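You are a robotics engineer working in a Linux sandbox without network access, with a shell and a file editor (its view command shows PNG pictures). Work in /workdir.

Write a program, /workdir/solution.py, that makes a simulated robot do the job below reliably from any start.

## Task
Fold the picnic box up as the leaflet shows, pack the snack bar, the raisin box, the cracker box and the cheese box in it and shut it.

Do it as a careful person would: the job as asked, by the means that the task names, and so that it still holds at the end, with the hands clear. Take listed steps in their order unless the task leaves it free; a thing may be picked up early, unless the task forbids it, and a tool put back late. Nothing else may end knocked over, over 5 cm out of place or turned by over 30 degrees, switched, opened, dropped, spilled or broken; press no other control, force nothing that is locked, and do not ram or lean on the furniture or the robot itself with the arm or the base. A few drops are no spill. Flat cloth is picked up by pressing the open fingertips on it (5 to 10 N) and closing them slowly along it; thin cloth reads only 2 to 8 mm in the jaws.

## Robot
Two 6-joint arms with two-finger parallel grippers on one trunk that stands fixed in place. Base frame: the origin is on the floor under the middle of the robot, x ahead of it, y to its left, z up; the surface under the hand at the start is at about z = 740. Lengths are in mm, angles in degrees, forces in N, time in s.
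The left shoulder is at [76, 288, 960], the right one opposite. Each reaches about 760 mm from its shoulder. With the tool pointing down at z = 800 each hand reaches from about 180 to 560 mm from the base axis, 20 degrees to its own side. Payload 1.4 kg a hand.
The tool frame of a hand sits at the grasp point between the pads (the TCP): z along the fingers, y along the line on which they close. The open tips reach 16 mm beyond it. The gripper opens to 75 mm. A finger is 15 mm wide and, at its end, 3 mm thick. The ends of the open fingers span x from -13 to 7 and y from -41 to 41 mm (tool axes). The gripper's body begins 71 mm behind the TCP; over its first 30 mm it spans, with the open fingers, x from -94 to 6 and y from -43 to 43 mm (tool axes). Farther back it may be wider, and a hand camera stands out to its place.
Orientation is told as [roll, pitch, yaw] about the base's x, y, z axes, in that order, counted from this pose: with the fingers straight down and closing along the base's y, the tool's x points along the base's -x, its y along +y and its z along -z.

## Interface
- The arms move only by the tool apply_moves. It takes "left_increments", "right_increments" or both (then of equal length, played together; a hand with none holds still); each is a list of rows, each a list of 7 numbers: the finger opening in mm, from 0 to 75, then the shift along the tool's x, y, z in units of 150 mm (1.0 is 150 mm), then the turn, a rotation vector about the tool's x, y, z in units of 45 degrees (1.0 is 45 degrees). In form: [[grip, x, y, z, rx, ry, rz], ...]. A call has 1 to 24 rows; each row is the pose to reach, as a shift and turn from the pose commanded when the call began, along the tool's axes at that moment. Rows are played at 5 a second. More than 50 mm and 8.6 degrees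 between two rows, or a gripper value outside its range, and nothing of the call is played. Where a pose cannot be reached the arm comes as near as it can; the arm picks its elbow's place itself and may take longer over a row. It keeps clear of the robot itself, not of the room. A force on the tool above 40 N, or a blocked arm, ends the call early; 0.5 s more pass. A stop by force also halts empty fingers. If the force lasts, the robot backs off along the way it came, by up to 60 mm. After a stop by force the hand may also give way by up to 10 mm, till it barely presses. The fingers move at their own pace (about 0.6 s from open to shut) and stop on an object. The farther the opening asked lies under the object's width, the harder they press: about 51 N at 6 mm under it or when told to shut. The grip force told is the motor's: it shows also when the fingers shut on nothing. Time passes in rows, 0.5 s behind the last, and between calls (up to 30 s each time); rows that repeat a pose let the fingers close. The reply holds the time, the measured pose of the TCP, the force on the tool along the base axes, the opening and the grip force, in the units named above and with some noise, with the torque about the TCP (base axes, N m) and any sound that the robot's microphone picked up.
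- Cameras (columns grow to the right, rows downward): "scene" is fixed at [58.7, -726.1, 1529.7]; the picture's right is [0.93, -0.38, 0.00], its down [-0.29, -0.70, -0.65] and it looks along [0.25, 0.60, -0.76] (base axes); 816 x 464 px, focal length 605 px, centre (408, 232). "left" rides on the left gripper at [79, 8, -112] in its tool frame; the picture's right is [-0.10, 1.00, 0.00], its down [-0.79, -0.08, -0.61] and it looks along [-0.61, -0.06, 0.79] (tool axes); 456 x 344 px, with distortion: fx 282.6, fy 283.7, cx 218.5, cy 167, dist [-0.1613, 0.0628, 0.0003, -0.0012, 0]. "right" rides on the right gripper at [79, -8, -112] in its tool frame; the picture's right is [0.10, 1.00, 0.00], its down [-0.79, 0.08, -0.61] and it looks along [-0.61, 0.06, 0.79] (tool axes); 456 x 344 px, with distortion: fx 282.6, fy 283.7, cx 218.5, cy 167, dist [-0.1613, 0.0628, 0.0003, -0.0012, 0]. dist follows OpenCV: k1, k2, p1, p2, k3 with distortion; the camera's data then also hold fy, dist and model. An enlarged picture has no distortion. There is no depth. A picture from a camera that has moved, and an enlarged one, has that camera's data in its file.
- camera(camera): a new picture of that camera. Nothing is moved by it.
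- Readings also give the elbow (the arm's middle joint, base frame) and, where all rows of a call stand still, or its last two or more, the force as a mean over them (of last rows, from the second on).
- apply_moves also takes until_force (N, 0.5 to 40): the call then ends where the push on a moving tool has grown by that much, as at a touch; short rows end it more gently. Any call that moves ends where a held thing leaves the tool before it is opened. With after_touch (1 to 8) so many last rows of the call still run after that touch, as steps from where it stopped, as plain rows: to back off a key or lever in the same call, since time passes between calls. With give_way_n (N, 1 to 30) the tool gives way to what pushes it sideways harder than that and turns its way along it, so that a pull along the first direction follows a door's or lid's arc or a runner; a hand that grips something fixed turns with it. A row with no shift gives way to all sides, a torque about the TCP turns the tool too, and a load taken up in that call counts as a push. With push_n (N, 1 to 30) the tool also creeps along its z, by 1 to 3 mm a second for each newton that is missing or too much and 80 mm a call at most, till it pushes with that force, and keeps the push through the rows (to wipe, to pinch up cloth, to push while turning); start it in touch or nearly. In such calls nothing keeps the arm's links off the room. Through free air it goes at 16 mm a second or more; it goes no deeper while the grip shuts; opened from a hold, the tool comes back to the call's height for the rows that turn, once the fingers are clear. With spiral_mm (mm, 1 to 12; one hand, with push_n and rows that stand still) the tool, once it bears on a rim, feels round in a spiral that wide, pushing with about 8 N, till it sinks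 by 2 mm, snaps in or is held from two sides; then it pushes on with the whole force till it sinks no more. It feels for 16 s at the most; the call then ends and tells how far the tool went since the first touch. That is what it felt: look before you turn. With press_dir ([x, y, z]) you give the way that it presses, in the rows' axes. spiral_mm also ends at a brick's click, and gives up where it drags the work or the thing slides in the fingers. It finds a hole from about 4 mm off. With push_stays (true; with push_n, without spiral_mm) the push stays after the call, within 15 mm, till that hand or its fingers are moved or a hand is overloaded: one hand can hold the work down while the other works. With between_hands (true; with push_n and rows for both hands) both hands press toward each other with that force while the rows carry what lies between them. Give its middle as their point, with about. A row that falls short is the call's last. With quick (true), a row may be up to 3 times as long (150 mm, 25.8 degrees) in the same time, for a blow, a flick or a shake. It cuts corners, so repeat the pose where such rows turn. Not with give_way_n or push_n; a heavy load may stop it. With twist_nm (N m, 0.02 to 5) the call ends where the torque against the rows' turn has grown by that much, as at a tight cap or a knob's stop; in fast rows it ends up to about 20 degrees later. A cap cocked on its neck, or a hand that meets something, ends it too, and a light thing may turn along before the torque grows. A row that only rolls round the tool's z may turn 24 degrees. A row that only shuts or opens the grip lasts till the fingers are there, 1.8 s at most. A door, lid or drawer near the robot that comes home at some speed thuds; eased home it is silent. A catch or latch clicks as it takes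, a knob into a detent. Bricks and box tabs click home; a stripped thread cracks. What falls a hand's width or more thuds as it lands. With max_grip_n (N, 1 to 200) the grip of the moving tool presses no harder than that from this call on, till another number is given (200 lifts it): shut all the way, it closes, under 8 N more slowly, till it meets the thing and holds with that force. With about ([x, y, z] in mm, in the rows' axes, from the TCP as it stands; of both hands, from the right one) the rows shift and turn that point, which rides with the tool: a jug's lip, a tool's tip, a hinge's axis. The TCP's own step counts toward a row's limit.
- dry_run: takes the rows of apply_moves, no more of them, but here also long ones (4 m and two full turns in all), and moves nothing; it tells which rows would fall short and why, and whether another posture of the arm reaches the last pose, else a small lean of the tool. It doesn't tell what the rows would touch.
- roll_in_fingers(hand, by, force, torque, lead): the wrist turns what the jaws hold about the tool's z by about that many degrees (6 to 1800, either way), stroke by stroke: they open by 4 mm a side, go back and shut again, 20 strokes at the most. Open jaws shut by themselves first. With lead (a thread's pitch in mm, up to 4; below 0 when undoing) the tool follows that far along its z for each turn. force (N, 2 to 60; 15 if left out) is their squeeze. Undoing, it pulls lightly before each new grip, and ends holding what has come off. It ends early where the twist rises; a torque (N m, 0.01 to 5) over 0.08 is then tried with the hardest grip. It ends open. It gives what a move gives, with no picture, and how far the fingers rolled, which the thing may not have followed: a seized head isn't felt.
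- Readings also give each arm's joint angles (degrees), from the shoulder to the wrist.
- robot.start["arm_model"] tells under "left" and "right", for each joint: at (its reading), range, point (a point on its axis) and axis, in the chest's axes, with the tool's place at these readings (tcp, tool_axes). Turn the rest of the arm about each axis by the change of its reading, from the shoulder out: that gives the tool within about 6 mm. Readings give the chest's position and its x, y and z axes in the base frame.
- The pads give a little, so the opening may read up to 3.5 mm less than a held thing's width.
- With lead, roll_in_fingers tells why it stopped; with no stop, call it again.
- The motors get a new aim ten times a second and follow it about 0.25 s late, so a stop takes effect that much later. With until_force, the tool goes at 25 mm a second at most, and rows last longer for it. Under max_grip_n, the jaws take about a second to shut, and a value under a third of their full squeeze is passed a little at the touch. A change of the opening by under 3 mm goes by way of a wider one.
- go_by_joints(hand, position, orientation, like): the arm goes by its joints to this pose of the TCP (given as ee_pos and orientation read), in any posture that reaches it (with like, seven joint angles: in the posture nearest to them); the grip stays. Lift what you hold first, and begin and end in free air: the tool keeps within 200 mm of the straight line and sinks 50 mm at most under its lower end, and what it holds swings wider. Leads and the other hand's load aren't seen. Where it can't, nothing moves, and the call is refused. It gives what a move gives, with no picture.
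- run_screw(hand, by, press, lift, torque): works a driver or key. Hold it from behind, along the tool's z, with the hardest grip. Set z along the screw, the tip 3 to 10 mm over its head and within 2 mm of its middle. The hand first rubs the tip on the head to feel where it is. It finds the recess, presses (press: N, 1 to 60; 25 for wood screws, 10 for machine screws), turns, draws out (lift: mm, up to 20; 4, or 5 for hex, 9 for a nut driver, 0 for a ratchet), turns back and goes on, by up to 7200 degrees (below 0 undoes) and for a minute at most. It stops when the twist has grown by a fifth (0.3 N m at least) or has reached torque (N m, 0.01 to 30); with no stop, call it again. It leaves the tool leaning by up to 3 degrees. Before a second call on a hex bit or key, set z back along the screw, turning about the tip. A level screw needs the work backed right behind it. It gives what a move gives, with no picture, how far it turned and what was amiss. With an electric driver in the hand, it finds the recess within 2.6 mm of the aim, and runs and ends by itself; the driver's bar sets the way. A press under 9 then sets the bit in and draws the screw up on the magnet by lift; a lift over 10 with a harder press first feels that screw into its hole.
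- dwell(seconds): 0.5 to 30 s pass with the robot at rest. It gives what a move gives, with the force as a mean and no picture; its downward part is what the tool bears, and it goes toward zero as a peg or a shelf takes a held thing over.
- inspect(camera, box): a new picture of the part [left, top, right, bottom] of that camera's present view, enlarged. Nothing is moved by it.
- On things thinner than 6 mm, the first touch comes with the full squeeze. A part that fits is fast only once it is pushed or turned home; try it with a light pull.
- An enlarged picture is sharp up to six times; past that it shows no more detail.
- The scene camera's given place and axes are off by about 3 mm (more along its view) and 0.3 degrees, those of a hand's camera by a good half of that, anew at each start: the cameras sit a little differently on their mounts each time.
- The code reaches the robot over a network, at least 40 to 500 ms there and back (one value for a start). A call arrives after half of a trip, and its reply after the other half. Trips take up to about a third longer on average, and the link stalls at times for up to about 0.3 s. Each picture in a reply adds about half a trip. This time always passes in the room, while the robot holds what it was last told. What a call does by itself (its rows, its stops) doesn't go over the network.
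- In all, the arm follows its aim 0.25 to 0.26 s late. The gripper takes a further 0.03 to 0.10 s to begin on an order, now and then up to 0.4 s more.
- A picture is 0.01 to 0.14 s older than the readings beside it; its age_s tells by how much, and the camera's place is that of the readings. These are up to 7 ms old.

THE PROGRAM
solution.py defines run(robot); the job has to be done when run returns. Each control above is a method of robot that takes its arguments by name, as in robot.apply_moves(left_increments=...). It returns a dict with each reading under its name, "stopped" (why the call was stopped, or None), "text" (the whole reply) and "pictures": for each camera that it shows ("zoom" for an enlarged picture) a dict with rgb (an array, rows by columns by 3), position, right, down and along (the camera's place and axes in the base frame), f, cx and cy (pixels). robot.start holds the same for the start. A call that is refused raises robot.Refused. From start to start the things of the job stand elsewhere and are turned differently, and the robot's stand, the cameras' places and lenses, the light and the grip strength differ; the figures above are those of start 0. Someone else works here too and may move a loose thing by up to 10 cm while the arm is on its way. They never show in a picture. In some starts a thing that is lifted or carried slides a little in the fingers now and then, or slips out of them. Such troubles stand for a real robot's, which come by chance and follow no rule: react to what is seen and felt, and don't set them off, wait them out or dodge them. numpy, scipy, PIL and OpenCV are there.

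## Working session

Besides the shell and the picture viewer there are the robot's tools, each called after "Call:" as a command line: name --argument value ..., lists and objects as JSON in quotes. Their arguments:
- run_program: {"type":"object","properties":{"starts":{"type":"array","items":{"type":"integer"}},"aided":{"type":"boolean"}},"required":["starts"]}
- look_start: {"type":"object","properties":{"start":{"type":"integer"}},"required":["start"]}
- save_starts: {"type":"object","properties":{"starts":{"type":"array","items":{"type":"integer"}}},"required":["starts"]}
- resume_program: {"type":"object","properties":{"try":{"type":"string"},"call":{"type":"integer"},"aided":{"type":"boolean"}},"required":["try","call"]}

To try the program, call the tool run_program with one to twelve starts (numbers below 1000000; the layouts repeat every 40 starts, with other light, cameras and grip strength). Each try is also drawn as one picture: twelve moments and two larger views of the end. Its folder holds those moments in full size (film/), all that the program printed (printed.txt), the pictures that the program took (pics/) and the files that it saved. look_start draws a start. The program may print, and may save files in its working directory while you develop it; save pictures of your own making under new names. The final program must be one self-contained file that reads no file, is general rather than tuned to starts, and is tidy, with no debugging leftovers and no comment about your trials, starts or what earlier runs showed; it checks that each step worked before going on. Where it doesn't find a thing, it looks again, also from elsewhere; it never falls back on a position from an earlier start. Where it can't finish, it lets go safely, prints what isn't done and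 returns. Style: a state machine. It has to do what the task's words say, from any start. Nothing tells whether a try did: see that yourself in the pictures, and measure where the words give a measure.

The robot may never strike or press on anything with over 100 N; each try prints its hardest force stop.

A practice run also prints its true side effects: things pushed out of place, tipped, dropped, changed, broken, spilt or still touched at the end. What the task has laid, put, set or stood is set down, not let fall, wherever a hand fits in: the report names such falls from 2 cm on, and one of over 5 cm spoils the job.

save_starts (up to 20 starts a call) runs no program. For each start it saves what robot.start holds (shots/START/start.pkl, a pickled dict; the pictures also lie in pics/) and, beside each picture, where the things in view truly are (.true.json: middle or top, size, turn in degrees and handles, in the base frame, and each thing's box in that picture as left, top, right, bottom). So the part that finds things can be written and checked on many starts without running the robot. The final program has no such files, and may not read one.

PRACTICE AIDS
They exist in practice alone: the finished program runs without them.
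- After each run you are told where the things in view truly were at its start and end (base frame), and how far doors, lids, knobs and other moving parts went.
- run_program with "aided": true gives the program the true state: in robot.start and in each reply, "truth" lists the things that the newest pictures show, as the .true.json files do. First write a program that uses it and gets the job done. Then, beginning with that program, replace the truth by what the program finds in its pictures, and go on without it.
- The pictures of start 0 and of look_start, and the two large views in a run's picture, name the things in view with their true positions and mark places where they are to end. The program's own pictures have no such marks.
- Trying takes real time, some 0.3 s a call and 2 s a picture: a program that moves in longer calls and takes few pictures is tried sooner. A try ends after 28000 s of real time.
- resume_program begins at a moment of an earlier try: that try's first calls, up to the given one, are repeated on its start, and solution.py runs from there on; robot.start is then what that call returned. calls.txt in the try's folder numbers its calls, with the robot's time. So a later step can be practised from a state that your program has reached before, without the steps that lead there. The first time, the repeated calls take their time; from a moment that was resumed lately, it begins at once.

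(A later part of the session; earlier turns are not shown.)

```bash
cd /workdir && ls && wc -l src/*.py solution.py
```

```text
mk.py
pics
runs
shots
solution.py
src
start0
tmp
   100 src/base.py
    98 src/dev.py
    26 src/e1.py
     9 src/exp.py
    52 src/exp0.py
    51 src/geo.py
   146 src/hand.py
   270 src/job.py
   125 src/model.py
   188 src/rig.py
   809 src/skills.py
   155 src/snack.py
   234 src/view.py
  2037 solution.py
  4300 total
```

```bash
cd /workdir && cat src/job.py
```

```text
State = namedtuple("State", "aim folds guesses", defaults=[(), ()])
HINGE = ((0,), (45,), (85,))
ROLLED = ((0, 0, 0), (45, 0, 0), (52, 39, 68), (90, 90, 90))
SLOTS = {"snack bar": (-27, 0, 90, (8, 20)), "raisin box": (27, 52, 0, (40,)),
         "cracker box": (27, 0, 0, (40,)), "cheese box": (27, -52, 0, (40,))}
STATES = {
    "survey": State("find the blank"),
    "clear_table": State("move the snacks out of the way"),
    "back_wall": State("fold up the back wall", ("back", "left back ear", "right back ear"), HINGE),
    "front_wall": State("fold up the front wall", ("front", "left front ear", "right front ear", "back"), HINGE),
    "left_ears": State("fold in the left ears", ("left front ear", "left back ear", "front", "left wing")),
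    "right_ears": State("fold in the right ears", ("right front ear", "right back ear", "front", "right wing")),
    "right_side": State("roll over the right side wall",
                        ("right outer", "right top", "right inner", "front", "right wing"), ROLLED),
    "left_side": State("roll over the left side wall", ("left outer", "left top", "left inner", "left wing"), ROLLED),
    "pack": State("pack the snacks", ("lid",)),
    "right_wing": State("fold in the lid's right wing", ("lid", "right wing", "tuck")),
    "left_wing": State("fold in the lid's left wing", ("lid", "left wing", "tuck")),
    "reopen_lid": State("open the lid again", ("lid", "tuck"), HINGE),
    "tuck_flap": State("fold the tuck flap", ("lid", "tuck")),
    "lower_lid": State("lower the lid", ("lid", "tuck"), HINGE),
    "shut_lid": State("shut the lid", ("lid", "tuck"), HINGE),
}


class Job(Folding):
    """The state machine. Each state is a method that checks its work and returns the name of the next state.

    After a setback the hands let go, the state's folds are looked at anew, and the state goes on from what it finds."""

    PATIENCE, PATIENCE_IN_ALL = 5, 25
    setbacks = 0

    def run(self, state="survey"):
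        in_all = 0
        while state != "done":
            try:
                if self.setbacks:
                    self.recover(state)
                state = getattr(self, state)()
                self.setbacks = 0
            except (Trouble, ValueError, cv2.error, self.robot.Refused) as trouble:
                self.setbacks, in_all = self.setbacks + 1, in_all + 1
                self.note("trouble")
                print("Trying to %s: %s." % (STATES[state].aim, trouble))
                if self.setbacks > self.PATIENCE or in_all > self.PATIENCE_IN_ALL:
                    self.give_up(state)
                    return
        print("The box is folded, packed and shut.")

    def back_off(self):
        """Set down what is carried, let go of the card, and get both hands clear of the box."""
        if self.carried:
            self.put_back(self.worker)
        for hand in (self.worker, self.other(self.worker)):
            with suppress(Trouble):
                if self.rim and self.rim.hand is hand:
                    self.leave_rim()
                else:
                    self.set_grip(hand, min(75, self.opening(hand) + 24) if self.holds(hand) else hand.grip, max_grip_n=200)
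                    clear = drawn_back(hand.pose(), 45)
                    self.move({hand: [clear, shifted(clear, 25 * EZ)]}, 12)
        self.travel({hand: self.rest_pose(hand) for hand in self.hands})

    def recover(self, state):
        self.back_off()
        if state != "survey":
            self.locate(*STATES[state].folds, guesses=STATES[state].guesses, views=[self.look(None)])

    def give_up(self, state):
        with suppress(Trouble):
            self.back_off()
        states = list(STATES)
        print("Not done: %s." % "; ".join(STATES[name].aim for name in states[states.index(state):] if name != "reopen_lid"))

    def survey(self):
        self.box = None
        self.travel({hand: self.rest_pose(hand, 75.0) for hand in self.hands})
        scene = self.look(None)
        self.box = fit_box([scene], search_box([scene], Box(360, 0, 0), 200, 42))[0]
        self.learn_errors()
        return "clear_table"

    def clear_table(self):
        """Move the next snack to the side of the table."""
        self.find_snacks()
        for snack in sorted(self.snacks.values(), key=lambda snack: snack.x):
            if np.abs(snack.balls()[:, 1]).min() < 425 and not snack.parked:
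                self.park(snack)
                return "clear_table"
        self.locate()
        return "back_wall"

    def back_wall(self):
        if self.box.folds["back"] > 76:
            return "front_wall"
        self.worker = hand = self.hands[int(self.box.yaw < 0)]
        helper, s, flat = self.other(hand), hand.side, self.box.folds["back"] < FLAT
        if flat:
            places = ((0, 140, 0), (45, 140, 0), (-30, 140, 10), (100, 135, 0), (-40, 120, 25), (170, 110, 0))
            self.slide((np.clip(self.box.x + 15, 300, 345), -40 * s, 18 * s), places, 18)
            self.pry(hand, 1, (0, 30, 60, 20, 0))
        self.pinch_ear(hand, 1)
        if flat:
            self.twist(hand, 1, ((40, 46, 0), (62, 30, 0)), push=3)
            self.let_go(helper)
        self.travel({helper: self.rest_pose(helper)})
        self.twist(hand, 1, ((84, 5, 13, 362, -47 * s, 17 * s), (96, -6, 13, 370, -50 * s, 16 * s),
                             (120, -25, 0, 395, -62 * s, 20 * s), (135, -32, 0, 410, -70 * s, 22 * s), (148, -38, 0)))
        self.thumb_back_wall(hand, helper)
        self.twist(hand, 1, ((110, -17, 2, 428, -25 * s, 22 * s), (90, -14, 6, 440, 0, 22 * s)))
        self.leave_ear(hand)
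        self.box.folds[helper.name + " back ear"] = -15
        self.locate(*STATES["back_wall"].folds)
        require(self.box.folds["back"] > 76, "it does not stay up")
        return "front_wall"

    def front_wall(self):
        if self.box.folds["front"] > 62:
            return "left_ears"
        self.worker = hand = self.hands[int(self.box.yaw > 0)]
        helper = self.other(hand)
        if self.box.folds["front"] < FLAT:
            self.slide((435, 0, -20 * hand.side), ((0, 140, 0), (-25, 140, 0), (-25, 140, 12), (-40, 140, 20)), 26)
        self.pry(hand, -1, (12, 60, 0, 30, 14))
        self.pinch_ear(hand, -1)
        self.twist(hand, -1, ((40, 36, 0), (90, -4, 0), (115, -17, 0), (130, -22, 0)), push=3)
        self.wait(4)
        self.twist(hand, -1, ((76, -6, 0),))
        self.let_go(helper)
        self.travel({helper: self.rest_pose(helper)})
        self.twist(hand, -1, ((76, -6, 3, *WORKPLACE),))
        self.leave_ear(hand)
        self.locate(*STATES["front_wall"].folds)
        require(self.box.folds["front"] > 62, "it does not stay up")
        return "left_ears"

    def fold_ears(self, hand):
        self.centre()
        self.worker, ears = hand, {end: wall_and_ear(hand, end)[1] for end in (-1, 1)}
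        out = [end for end, ear in ears.items() if self.box.folds[ear] < EAR_IN or self.setbacks]
        for end in out:
            for stroke in EAR_STROKES[end]:
                self.sweep_ear(hand, end, *stroke)
        if out:
            self.glance(hand, *ears.values())
            require(all(self.box.folds[ear] == EAR_IN for ear in ears.values()), "an ear does not stay in")

    def left_ears(self):
        self.fold_ears(self.hands[0])
        return "right_ears"

    def right_ears(self):
        self.fold_ears(self.hands[1])
        return "right_side"

    def fold_side(self, hand):
        self.centre()
        self.worker, outer, middle = hand, hand.name + " outer", 104.7 * hand.side
        if self.box.folds[outer] < 20:
            self.fold_ears(hand)
            self.scoop_side(hand)
        if self.box.folds[outer] < ROLLED_IN:
            if self.box.folds[self.other(hand).name + " outer"] < ROLLED_IN:
                self.nudge_back_wall(hand)
            self.glance(hand, outer)
            require(self.box.folds[outer] >= 20, "it does not come off the table")
            self.roll_wall(hand)
            middle = self.seat_tabs(hand)
        self.box.folds.update({hand.name + name: 90 for name in (" outer", " top", " inner", " front ear", " back ear")}, back=86)
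        self.press_top(hand, middle)
        self.follow_rim()
        self.rim = self.rim._replace(rest=88)
        self.leave_rim()
        self.locate(outer, "back")
        require(self.box.folds[outer] >= ROLLED_IN, "it springs open")
        self.box.folds[outer] = 90

    def right_side(self):
        self.fold_side(self.hands[1])
        return "left_side"

    def left_side(self):
        self.fold_side(self.hands[0])
        return "pack"

    def pack(self):
        """Set the next snack in the box: the bar along the front wall, the cartons in a row behind it."""
        self.centre(32 if any(snack.packed for snack in self.snacks.values()) else 18)
        self.find_snacks()
        for name, (u, v, turn, leans) in SLOTS.items():
            snack = self.snacks[name]
            if snack in self.loose():
                self.stow(snack, u, v * (0.82 if snack.size[1] > 40 else 1), turn, leans)
                return "pack"
        self.locate("back", "lid")
        return "right_wing"

    def close_wing(self, hand):
        self.centre()
        self.worker, wing = hand, hand.name + " wing"
        if self.box.folds[wing] < WING_IN or not self.setbacks:
            self.fold_wing(hand)
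            self.locate(wing, "lid")
            require(self.box.folds[wing] >= WING_IN, "it does not stay in")

    def right_wing(self):
        self.close_wing(self.hands[1])
        return "left_wing"

    def left_wing(self):
        self.close_wing(self.hands[0])
        return "tuck_flap"

    def reopen_lid(self):
        """Open a lid that has come down without its flap going in, and fold that flap anew."""
        helper, hand = self.hands
        self.worker = hand
        self.lift_lid(hand)
        self.glance(hand, "lid", "tuck")
        require(self.box.folds["lid"] < 22, "it does not stay open")
        self.crease_tuck(hand, {})
        self.let_go(helper)
        self.locate("lid", "tuck")
        return "tuck_flap"

    def tuck_flap(self):
        self.centre()
        helper, hand = self.hands
        self.worker = hand
        if self.box.folds["tuck"] < TUCK_IN:
            self.crease_tuck(hand, {helper: self.rest_pose(helper)})
            self.locate("tuck", "lid")
            require(self.box.folds["tuck"] >= TUCK_IN, "it does not stay folded")
        return "lower_lid"

    def lower_lid(self):
        (helper, hand), depth = self.hands, 62
        self.worker = hand
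        for _ in range(3):
            if self.box.folds["lid"] < LOWERED:
                self.travel({helper: self.rest_pose(helper)})
                self.crease_lid(hand, depth)
                self.locate("lid", "tuck")
                depth = min(80, depth + 36 - self.box.folds["lid"])
        require(self.box.folds["lid"] >= LOWERED, "it springs back")
        return "shut_lid"

    def shut_lid(self):
        stop, hand = self.hands
        self.worker, lid = hand, self.box.folds["lid"]
        if lid >= SHUT:
            return "done"
        if lid >= 66:
            self.travel({hand: shifted(self.press_pose(hand, lid, -3, 60, 0), 15 * EZ)})
            self.press_lid(hand)
        elif self.setbacks and not (LOWERED <= lid < 46 and self.box.folds["tuck"] >= TUCK_IN and self.box.is_at(WORKPLACE, 45)):
            return "reopen_lid"
        else:
            self.back_up(hand, stop)
            self.tuck_in(hand, stop)
        self.locate("lid", "tuck")
        require(self.box.folds["lid"] >= SHUT, "it does not stay shut")
        return "done"


def run(robot):
    Job(robot).run()
```

```bash
cd /workdir && sed -n 1,300p src/skills.py
```

```text
Rim = namedtuple("Rim", "hand v rest")
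Stroke = namedtuple("Stroke", "start crease leans")

# Sweeping an ear of the front wall (-1) or back wall (1): from and to which angle, and how the wrist leans at each angle.
EAR_STROKES = {
    -1: [Stroke(-8, 144, ((0, 25, 0, 145), (40, 25, 3, 180), (90, 25, 12, 180)))],
    1: [Stroke(-26, 70, ((0, 60, 25, 180),)), Stroke(20, 150, ((0, 55, 28, 88), (60, 50, 26, 84), (150, 47, 28, 75)))],
}

# Rolling a side wall: its angle, the finger's distance from the crease, the top crease's share, the wrist's lean, the force.
ROLL = ((0, 42, 0, 45, 2.5), (30, 34, 27, 45, 4), (60, 24, 54, 45, 6), (90, 16, 82, 42, 9), (112, 16, 98, 36, 10),
        (126, 31, 98, 22, 6), (140, 45, 98, 8, 3), (155, 52, 95, 2, 1), (166, 52, 82, 0, 0), (180, 52, 72, 0, 0))

# Tucking in: the step, the angles of lid and flap, the finger's distance from the crease, its force on and along the flap.
TUCK = ((0, 35, 51, 40, 0, 0), (1, 47, 60, 40, 1.5, 0), (2, 54, 75, 38, 3.5, -0.6), (3, 56, 92, 37, 5, 0),
        (4, 58, 104, 38, 5, 1.5), (5, 60, 110, 39, 5, 2), (6, 65, 110, 39, 5, 2.5), (7, 71, 104, 38, 4, 2.5))


def tool_axes(box, side, out, front=0.0, camera=180.0):
    """Tool axes for a hand whose wrist leans outward and toward the box's front by these angles.

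    The camera lies toward the front at 180 degrees and outward at 90."""
    up = box.way(-np.tan(np.radians(front)), side * np.tan(np.radians(out)), 1)
    return axes(-up, box.way(cos(camera), side * sin(camera), 0))


def tip_at(point, R, grip=0.0, finger=None):
    """The pose that puts the fingers' end at a point; with a direction for finger, the end of the finger on that side."""
    across = 0.0 if finger is None else np.sign(R[:, 1] @ finger) * grip / 2
    return Pose(point - R @ vec(-1.5, across, 16), R, grip)


def tip_of(pose):
    return pose.p + pose.R @ vec(-1.5, 0, 16)


def shifted(pose, shift):
    return pose._replace(p=pose.p + shift)


def drawn_back(pose, distance):
    return shifted(pose, -distance * pose.R[:, 2])


def pushing(pose, force=np.zeros(3)):
    return pose._replace(push=force)


def bulge(R, normal, height):
    """How far the shut fingers stand out beyond their tip along a normal, up to this height above the tip."""
    corners = np.array([(x, y, 0) for x in (5.5, -5.5) for y in (-3, 3)]) @ R.T
    edges = np.array([(x, y, -1) for x in (0, -1) for y in (-0.15, 0.15)]) @ R.T
    return (np.vstack([corners, corners + edges * height / edges[:, 2:]]) @ normal).max()


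def wall_and_ear(hand, end):
    """The names of the back wall (end 1) or the front wall (end -1), and of its ear on this hand's side."""
    wall = "back" if end > 0 else "front"
    return wall, "%s %s ear" % (hand.name, wall)


def ear_axes(box, side, end, angle, fold):
    """For an ear of the back wall (end 1) or front wall (end -1): the ways up its hinge, out to its end, and of its folding."""
    radial, normal = box.way(end * cos(angle), 0, sin(angle)), box.way(-end * sin(angle), 0, cos(angle))
    outward = box.way(0, side, 0)
    return radial, cos(fold) * outward + sin(fold) * normal, cos(fold) * normal - sin(fold) * outward


def overlook(snack, turn, lean, near):
    """The pose just short of a grasp, from which the hand's camera sees all of the snack."""
    return shifted(drawn_back(snack.grasp(turn, lean, max(0.0, near), 75), 26 + 0.45 * snack.width(turn + 90)), 26 * EZ)


def square(turn):
    return 90 * round(turn / 90)


def blend(x, table):
    """The row of a table for this value of its first column."""
    table = np.array(table, float)
    return [np.interp(x, table[:, 0], column) for column in table.T[1:]]


class Looking(Rig):
    """Finds the box and the snacks."""

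    def view_pose(self, hand, x, y, out, front, camera, distance):
        """A pose from which the hand's camera looks at a point of the table."""
        R = tool_axes(Box(0, 0, 0), hand.side, out, front, camera)
        eye = vec(x, y, TABLE) - distance * R @ vec(-0.37, 0, 0.93)
        return Pose(eye - R @ hand.eye, R, 75.0)

    def lookout(self, hand):
        """A pose from which the hand's camera sees its side of the box."""
        poses = [self.view_pose(hand, self.box.x + u, self.box.y + hand.side * v, 15, front, 100, 300)
                 for u, v, front in ((-30, 110, 0), (-50, 130, 8), (-50, 150, 18), (-20, 200, 0))]
        return max(poses, key=lambda pose: min(45, *self.room(hand, self.reach(hand, pose, 999), 75)[1:3] - (0, 10)))

    def measure(self, views, *folds):
        """Bring the box's pose and these folds up to date from pictures; an ear that is folded in shows no outline to be fitted."""
        box = search_folds(views, fit_box(views, self.box)[0], folds) if folds else self.box
        box, count = fit_box(views, box, [name for name in folds if box.folds[name] != EAR_IN])
        self.note("measure", count, folds, views=views, box=box)
        require(count >= 20 and misfit(views, box) < 0.15, "the box is not as it should be")
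        self.box = box

    def glance(self, hand, *folds):
        """Look at the box from one side, while the other hand holds it."""
        self.travel({hand: self.lookout(hand)})
        self.measure([self.look(hand)], *folds)

    def locate(self, *folds, guesses=(), views=()):
        """Look for the box from both sides. Guesses are other angles that its folds may have."""
        self.travel({hand: self.lookout(hand) for hand in self.hands})
        views = [self.look(hand) for hand in self.hands] + list(views)
        boxes = [self.box] + [self.box.folded(dict(zip(folds, angles))) for angles in guesses]
        boxes = [search_folds(views, search_box(views, box, 130, 36), folds) for box in boxes]
        self.box = max(boxes, key=lambda box: sum(agreement(view, box) for view in views))
        self.measure(views, *folds)

    def learn_errors(self):
        """Look at the flat blank from several postures, and learn the errors of both arms and all cameras from it."""
        scene = self.look(None, False)
        sightings = [(None, None, scene, place_camera(scene, self.box, vec(15, 15, 15, 2, 2, 2)))]
        for view in ((0, 90, 12, 0, 90, 330), (-60, 130, 20, 25, 110, 275), (10, 160, 5, 0, 140, 290),
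                     (110, 130, 20, 0, 180, 260), (70, 110, 42, 0, 180, 295), (150, 120, 15, 30, 170, 280)):
            goals = {}
            for hand in self.hands:
                for away in (0, 40, -40, 80, -80, 120, 160, 200, 240):
                    pose = self.view_pose(hand, self.box.x + view[0] + away, self.box.y + hand.side * view[1], *view[2:])
                    q = self.reach(hand, pose, 8)
                    if q is not None and (self.room(hand, q, 75)[[0, 2, 5]] > (75, 50, 28)).all():
                        goals[hand] = pose
                        break
            if goals:
                self.travel(goals)
                self.wait(0.5)
            for hand in goals:
                seen = self.look(hand, False)
                sightings.append((hand, hand.reading_of(seen), seen, place_camera(seen, self.box, vec(15, 15, 15, 5, 5, 5))))
        sightings = [(*sighting[:3], *sighting[3]) for sighting in sightings if sighting[3]]
        require(len(sightings) >= 8, "the blank is not seen well enough")
        self.box, self.scene_error, errors = calibrate(sightings, self.hands, self.box)
        good = Counter(sighting[0] for sighting, error in zip(sightings, errors) if error < 5)
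        self.note("calibrated", len(sightings), errors)
        require(all(good[hand] >= 4 for hand in self.hands), "the pictures of the blank disagree")

    def find_snacks(self):
        """Look over both sides of the table, from more and more places, till the place of every snack is known."""
        views = []
        for k, view in enumerate(((490, 250, 5, 8, 90, 470), (490, 440, -12, 8, 90, 450), (600, 200, 0, 10, 180, 400),
                                  (330, 330, 0, -12, 180, 380), (480, 120, 25, 10, 90, 470))):
            missing = [name for name in SNACKS if name not in self.snacks]
            if not missing:
                return
            self.travel({hand: self.view_pose(hand, view[0], hand.side * view[1], *view[2:]) for hand in self.hands})
            views += [self.look(hand) for hand in self.hands + [None] * (k == 2)]
            if k:
                found = {name: find_snack(views, name, self.box) for name in missing}
                self.note("scan", k, found=found, views=views)
                self.snacks.update({name: snack for name, snack in found.items() if snack})
        for name in SNACKS:
            require(name in self.snacks, "the %s is not to be seen" % name)


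class Carrying(Looking):
    """Picks the snacks up and sets them down."""

    carried = None

    def loose(self):
        """The snacks that are not in the box."""
        return [snack for snack in self.snacks.values() if not (snack.packed or self.box.contains(snack))]

    def ease(self, hand, pose):
        """The least of the margins that the arm has in this pose, in mm or degrees; below zero it won't do."""
        q = self.reach(hand, pose, 2)
        if q is None:
            return -99
        balls, room = hand.balls(q, pose.grip), self.room(hand, q, pose.grip)
        body, fingers = balls[6:33], balls[33:]
        return min((body[:, 2] - body[:, 3]).min() - TABLE - 12,
                   card_gaps(body, self.box).min() - 10, card_gaps(fingers, self.box).min() + 12,
                   room[2] - 42, room[4] - 1, np.minimum(q - hand.arm.lo, hand.arm.hi - q).min() - 2, room[5] / 5)

    def choose_grasp(self, snack, goals, turns, leans, shares):
        """How well a snack can be taken to one of these goals, and the hand, the grasp and the goal that suit best."""
        hand = self.hands[int(snack.y < 0)]
        grasps = [(abs(turn - square(turn)) / 4 + snack.width(turn) / 15 + leans.index(lean) / 2 + 12 * abs(share),
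                   turn, lean, share * snack.width(turn + 90))
                  for turn in turns for lean in leans for share in shares if snack.width(turn) < 58]
        best = (-60, hand, None, None)
        del self.snacks[snack.name]
        for cost, turn, lean, near in sorted(grasps):
            if 20 - cost <= best[0]:
                break
            take = min(12, self.ease(hand, snack.grasp(turn, lean, near, 32)),
                       self.ease(hand, overlook(snack, turn, lean, near)) + 3) - cost
            for rank, goal in enumerate(goals):
                if take + 8 - rank / 10 <= best[0]:
                    break
                score = take + min(8, self.ease(hand, goal.grasp(square(turn), lean, near, 10))) - rank / 10
                if score > best[0]:
                    best = (score, hand, (turn, lean, near), goal)
        self.snacks[snack.name] = snack
        return best

    def pick(self, hand, snack, grasp):
        """Take a last close look at a snack and lift it."""
        name, self.worker = snack.name, hand
        require(grasp, "the %s is out of reach" % name)
        self.travel({hand: overlook(snack, *grasp)})
        self.true_up(hand)
        del self.snacks[name]
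        view = self.look(hand)
        seen = find_snack([view], name, self.box, snack)
        self.note("close", found={name: seen}, views=[view])
        require(seen, "the %s is gone" % name)
        seen.yaw = snack.yaw + (seen.yaw - snack.yaw + 90) % 180 - 90
        if np.hypot(seen.x - snack.x, seen.y - snack.y) > 18 or abs(seen.yaw - snack.yaw) > 20 or seen.size[2] != snack.size[2]:
            self.snacks[name] = seen
            raise Trouble("the %s is not where it was" % name)
        pose = seen.grasp(*grasp, 32)
        self.move({hand: [shifted(drawn_back(pose, 36), 16 * EZ), drawn_back(pose, 20), pose]}, 11)
        self.set_grip(hand, 0, max_grip_n=6 if name == "snack bar" else 14)
        held = seen.put(seen.x, seen.y, seen.yaw + grasp[0] - square(grasp[0]), seen.level)
        self.carried, hand.load = (held, grasp), np.c_[(held.balls()[:, :3] - pose.p) @ pose.R, held.balls()[:, 3]]
        self.move({hand: [shifted(pose._replace(grip=0), 26 * EZ)]}, 13)
        self.note("picked", name, grasp, self.opening(hand))
        require(-4.5 < self.opening(hand) - seen.width(grasp[0]) < 4, "the %s is not well in the fingers" % name)

    def place(self, hand, goal, height):
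        """Come over the goal at this height, and set the carried snack down on it."""
        turn, lean, near = self.carried[1]
        pose = goal.grasp(square(turn), lean, near, 12)
        shut = pose._replace(grip=0)
        self.travel({hand: shifted(shut, height * EZ)})
        self.true_up(hand)
        self.move({hand: [shifted(shut, z * EZ) for z in (10, 4, -1)]}, 14)
        self.note("placed", self.opening(hand))
        require(self.opening(hand) > 12, "the %s has slipped from the fingers" % goal.name)
        self.set_grip(hand, pose.grip, max_grip_n=200)
        self.carried, hand.load, self.snacks[goal.name] = None, hand.load[:0], goal
        self.move({hand: [shifted(pose, (height + 30) * EZ)]}, 16)

    def put_back(self, hand):
        """Set the carried snack down where it was taken, if it is still in the fingers."""
        with suppress(Trouble):
            if self.opening(hand) > 12:
                self.move({hand: [shifted(hand.pose(), 30 * EZ)]}, 15)
                self.place(hand, self.carried[0], 26)
        self.carried, hand.load = None, hand.load[:0]

    def park(self, snack):
        """Move a snack to the side of the table, and turn it so that it can be packed from there."""
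        side = np.sign(snack.y)
        places = (*((385, 500) if snack.name == "cracker box" else (500, 385)), 440, 540, 570, 355, 600, 325)
        spots = [snack.put(x, side * 460, side * yaw + flip) for x in places for yaw in (15, -15, 45, -40) for flip in (0, 180)]
        others = [other.balls() for other in self.snacks.values() if other is not snack]
        spots = [spot for spot in spots if all(gap(spot.balls(), balls) > 36 for balls in others)]
        turns = [turn + skew for turn in (0, 90, 180, 270) for skew in (0, 20, -20)]
        _, hand, grasp, goal = self.choose_grasp(snack, spots, turns, (20, 35, 0, 47, -15, -28), (0, 0.25, -0.25))
        self.note("park", snack.name, _, grasp, goal and vec(goal.x, goal.y, goal.yaw))
        self.pick(hand, snack, grasp)
        self.place(hand, goal, 26)
        goal.parked = snack.parked + 1

    def stow(self, snack, u, v, turn, leans):
        """Set a snack down in the box at this place and turn, with one of these leans of the wrist; or make room for that first."""
        def slot(yaw):
            return snack.put(*self.box.at(u, v, 0)[:2], yaw, TABLE + BOARD)

        slots = [slot(self.box.yaw + turn + flip) for flip in (0, 180)]
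        score, hand, grasp, goal = self.choose_grasp(snack, slots, (0, 180, 20, -20, 160, 200), leans, (0.15 * (turn == 0),))
        self.note("pack", snack.name, score, grasp)
        movable = [other for other in self.loose() if other.y * snack.y > 0 and other.parked < 2]
        if score < 3 and movable:
            self.park(min(movable, key=lambda other: (other.parked, other is not snack)))
            return
        watcher, yaw = self.other(hand), self.box.yaw
        self.travel({watcher: self.view_pose(watcher, self.box.x - 20, self.box.y + watcher.side * 130, 30, 0, 100, 330)})
        self.pick(hand, snack, grasp)
        self.measure([self.look(watcher)])
        goal = slot(goal.yaw + self.box.yaw - yaw)
        self.place(hand, goal, 80)
        goal.packed = True


class Folding(Carrying):
    """Holds, moves and folds the box."""

    rim = None

    # ---- holding and sliding

    def hold_pose(self, hand, place, z, box=None):
        """The fingertips over the card; a place is u, v, the opening, and the wrist's lean outward and to the front."""
        u, v, grip, out, front = place
```

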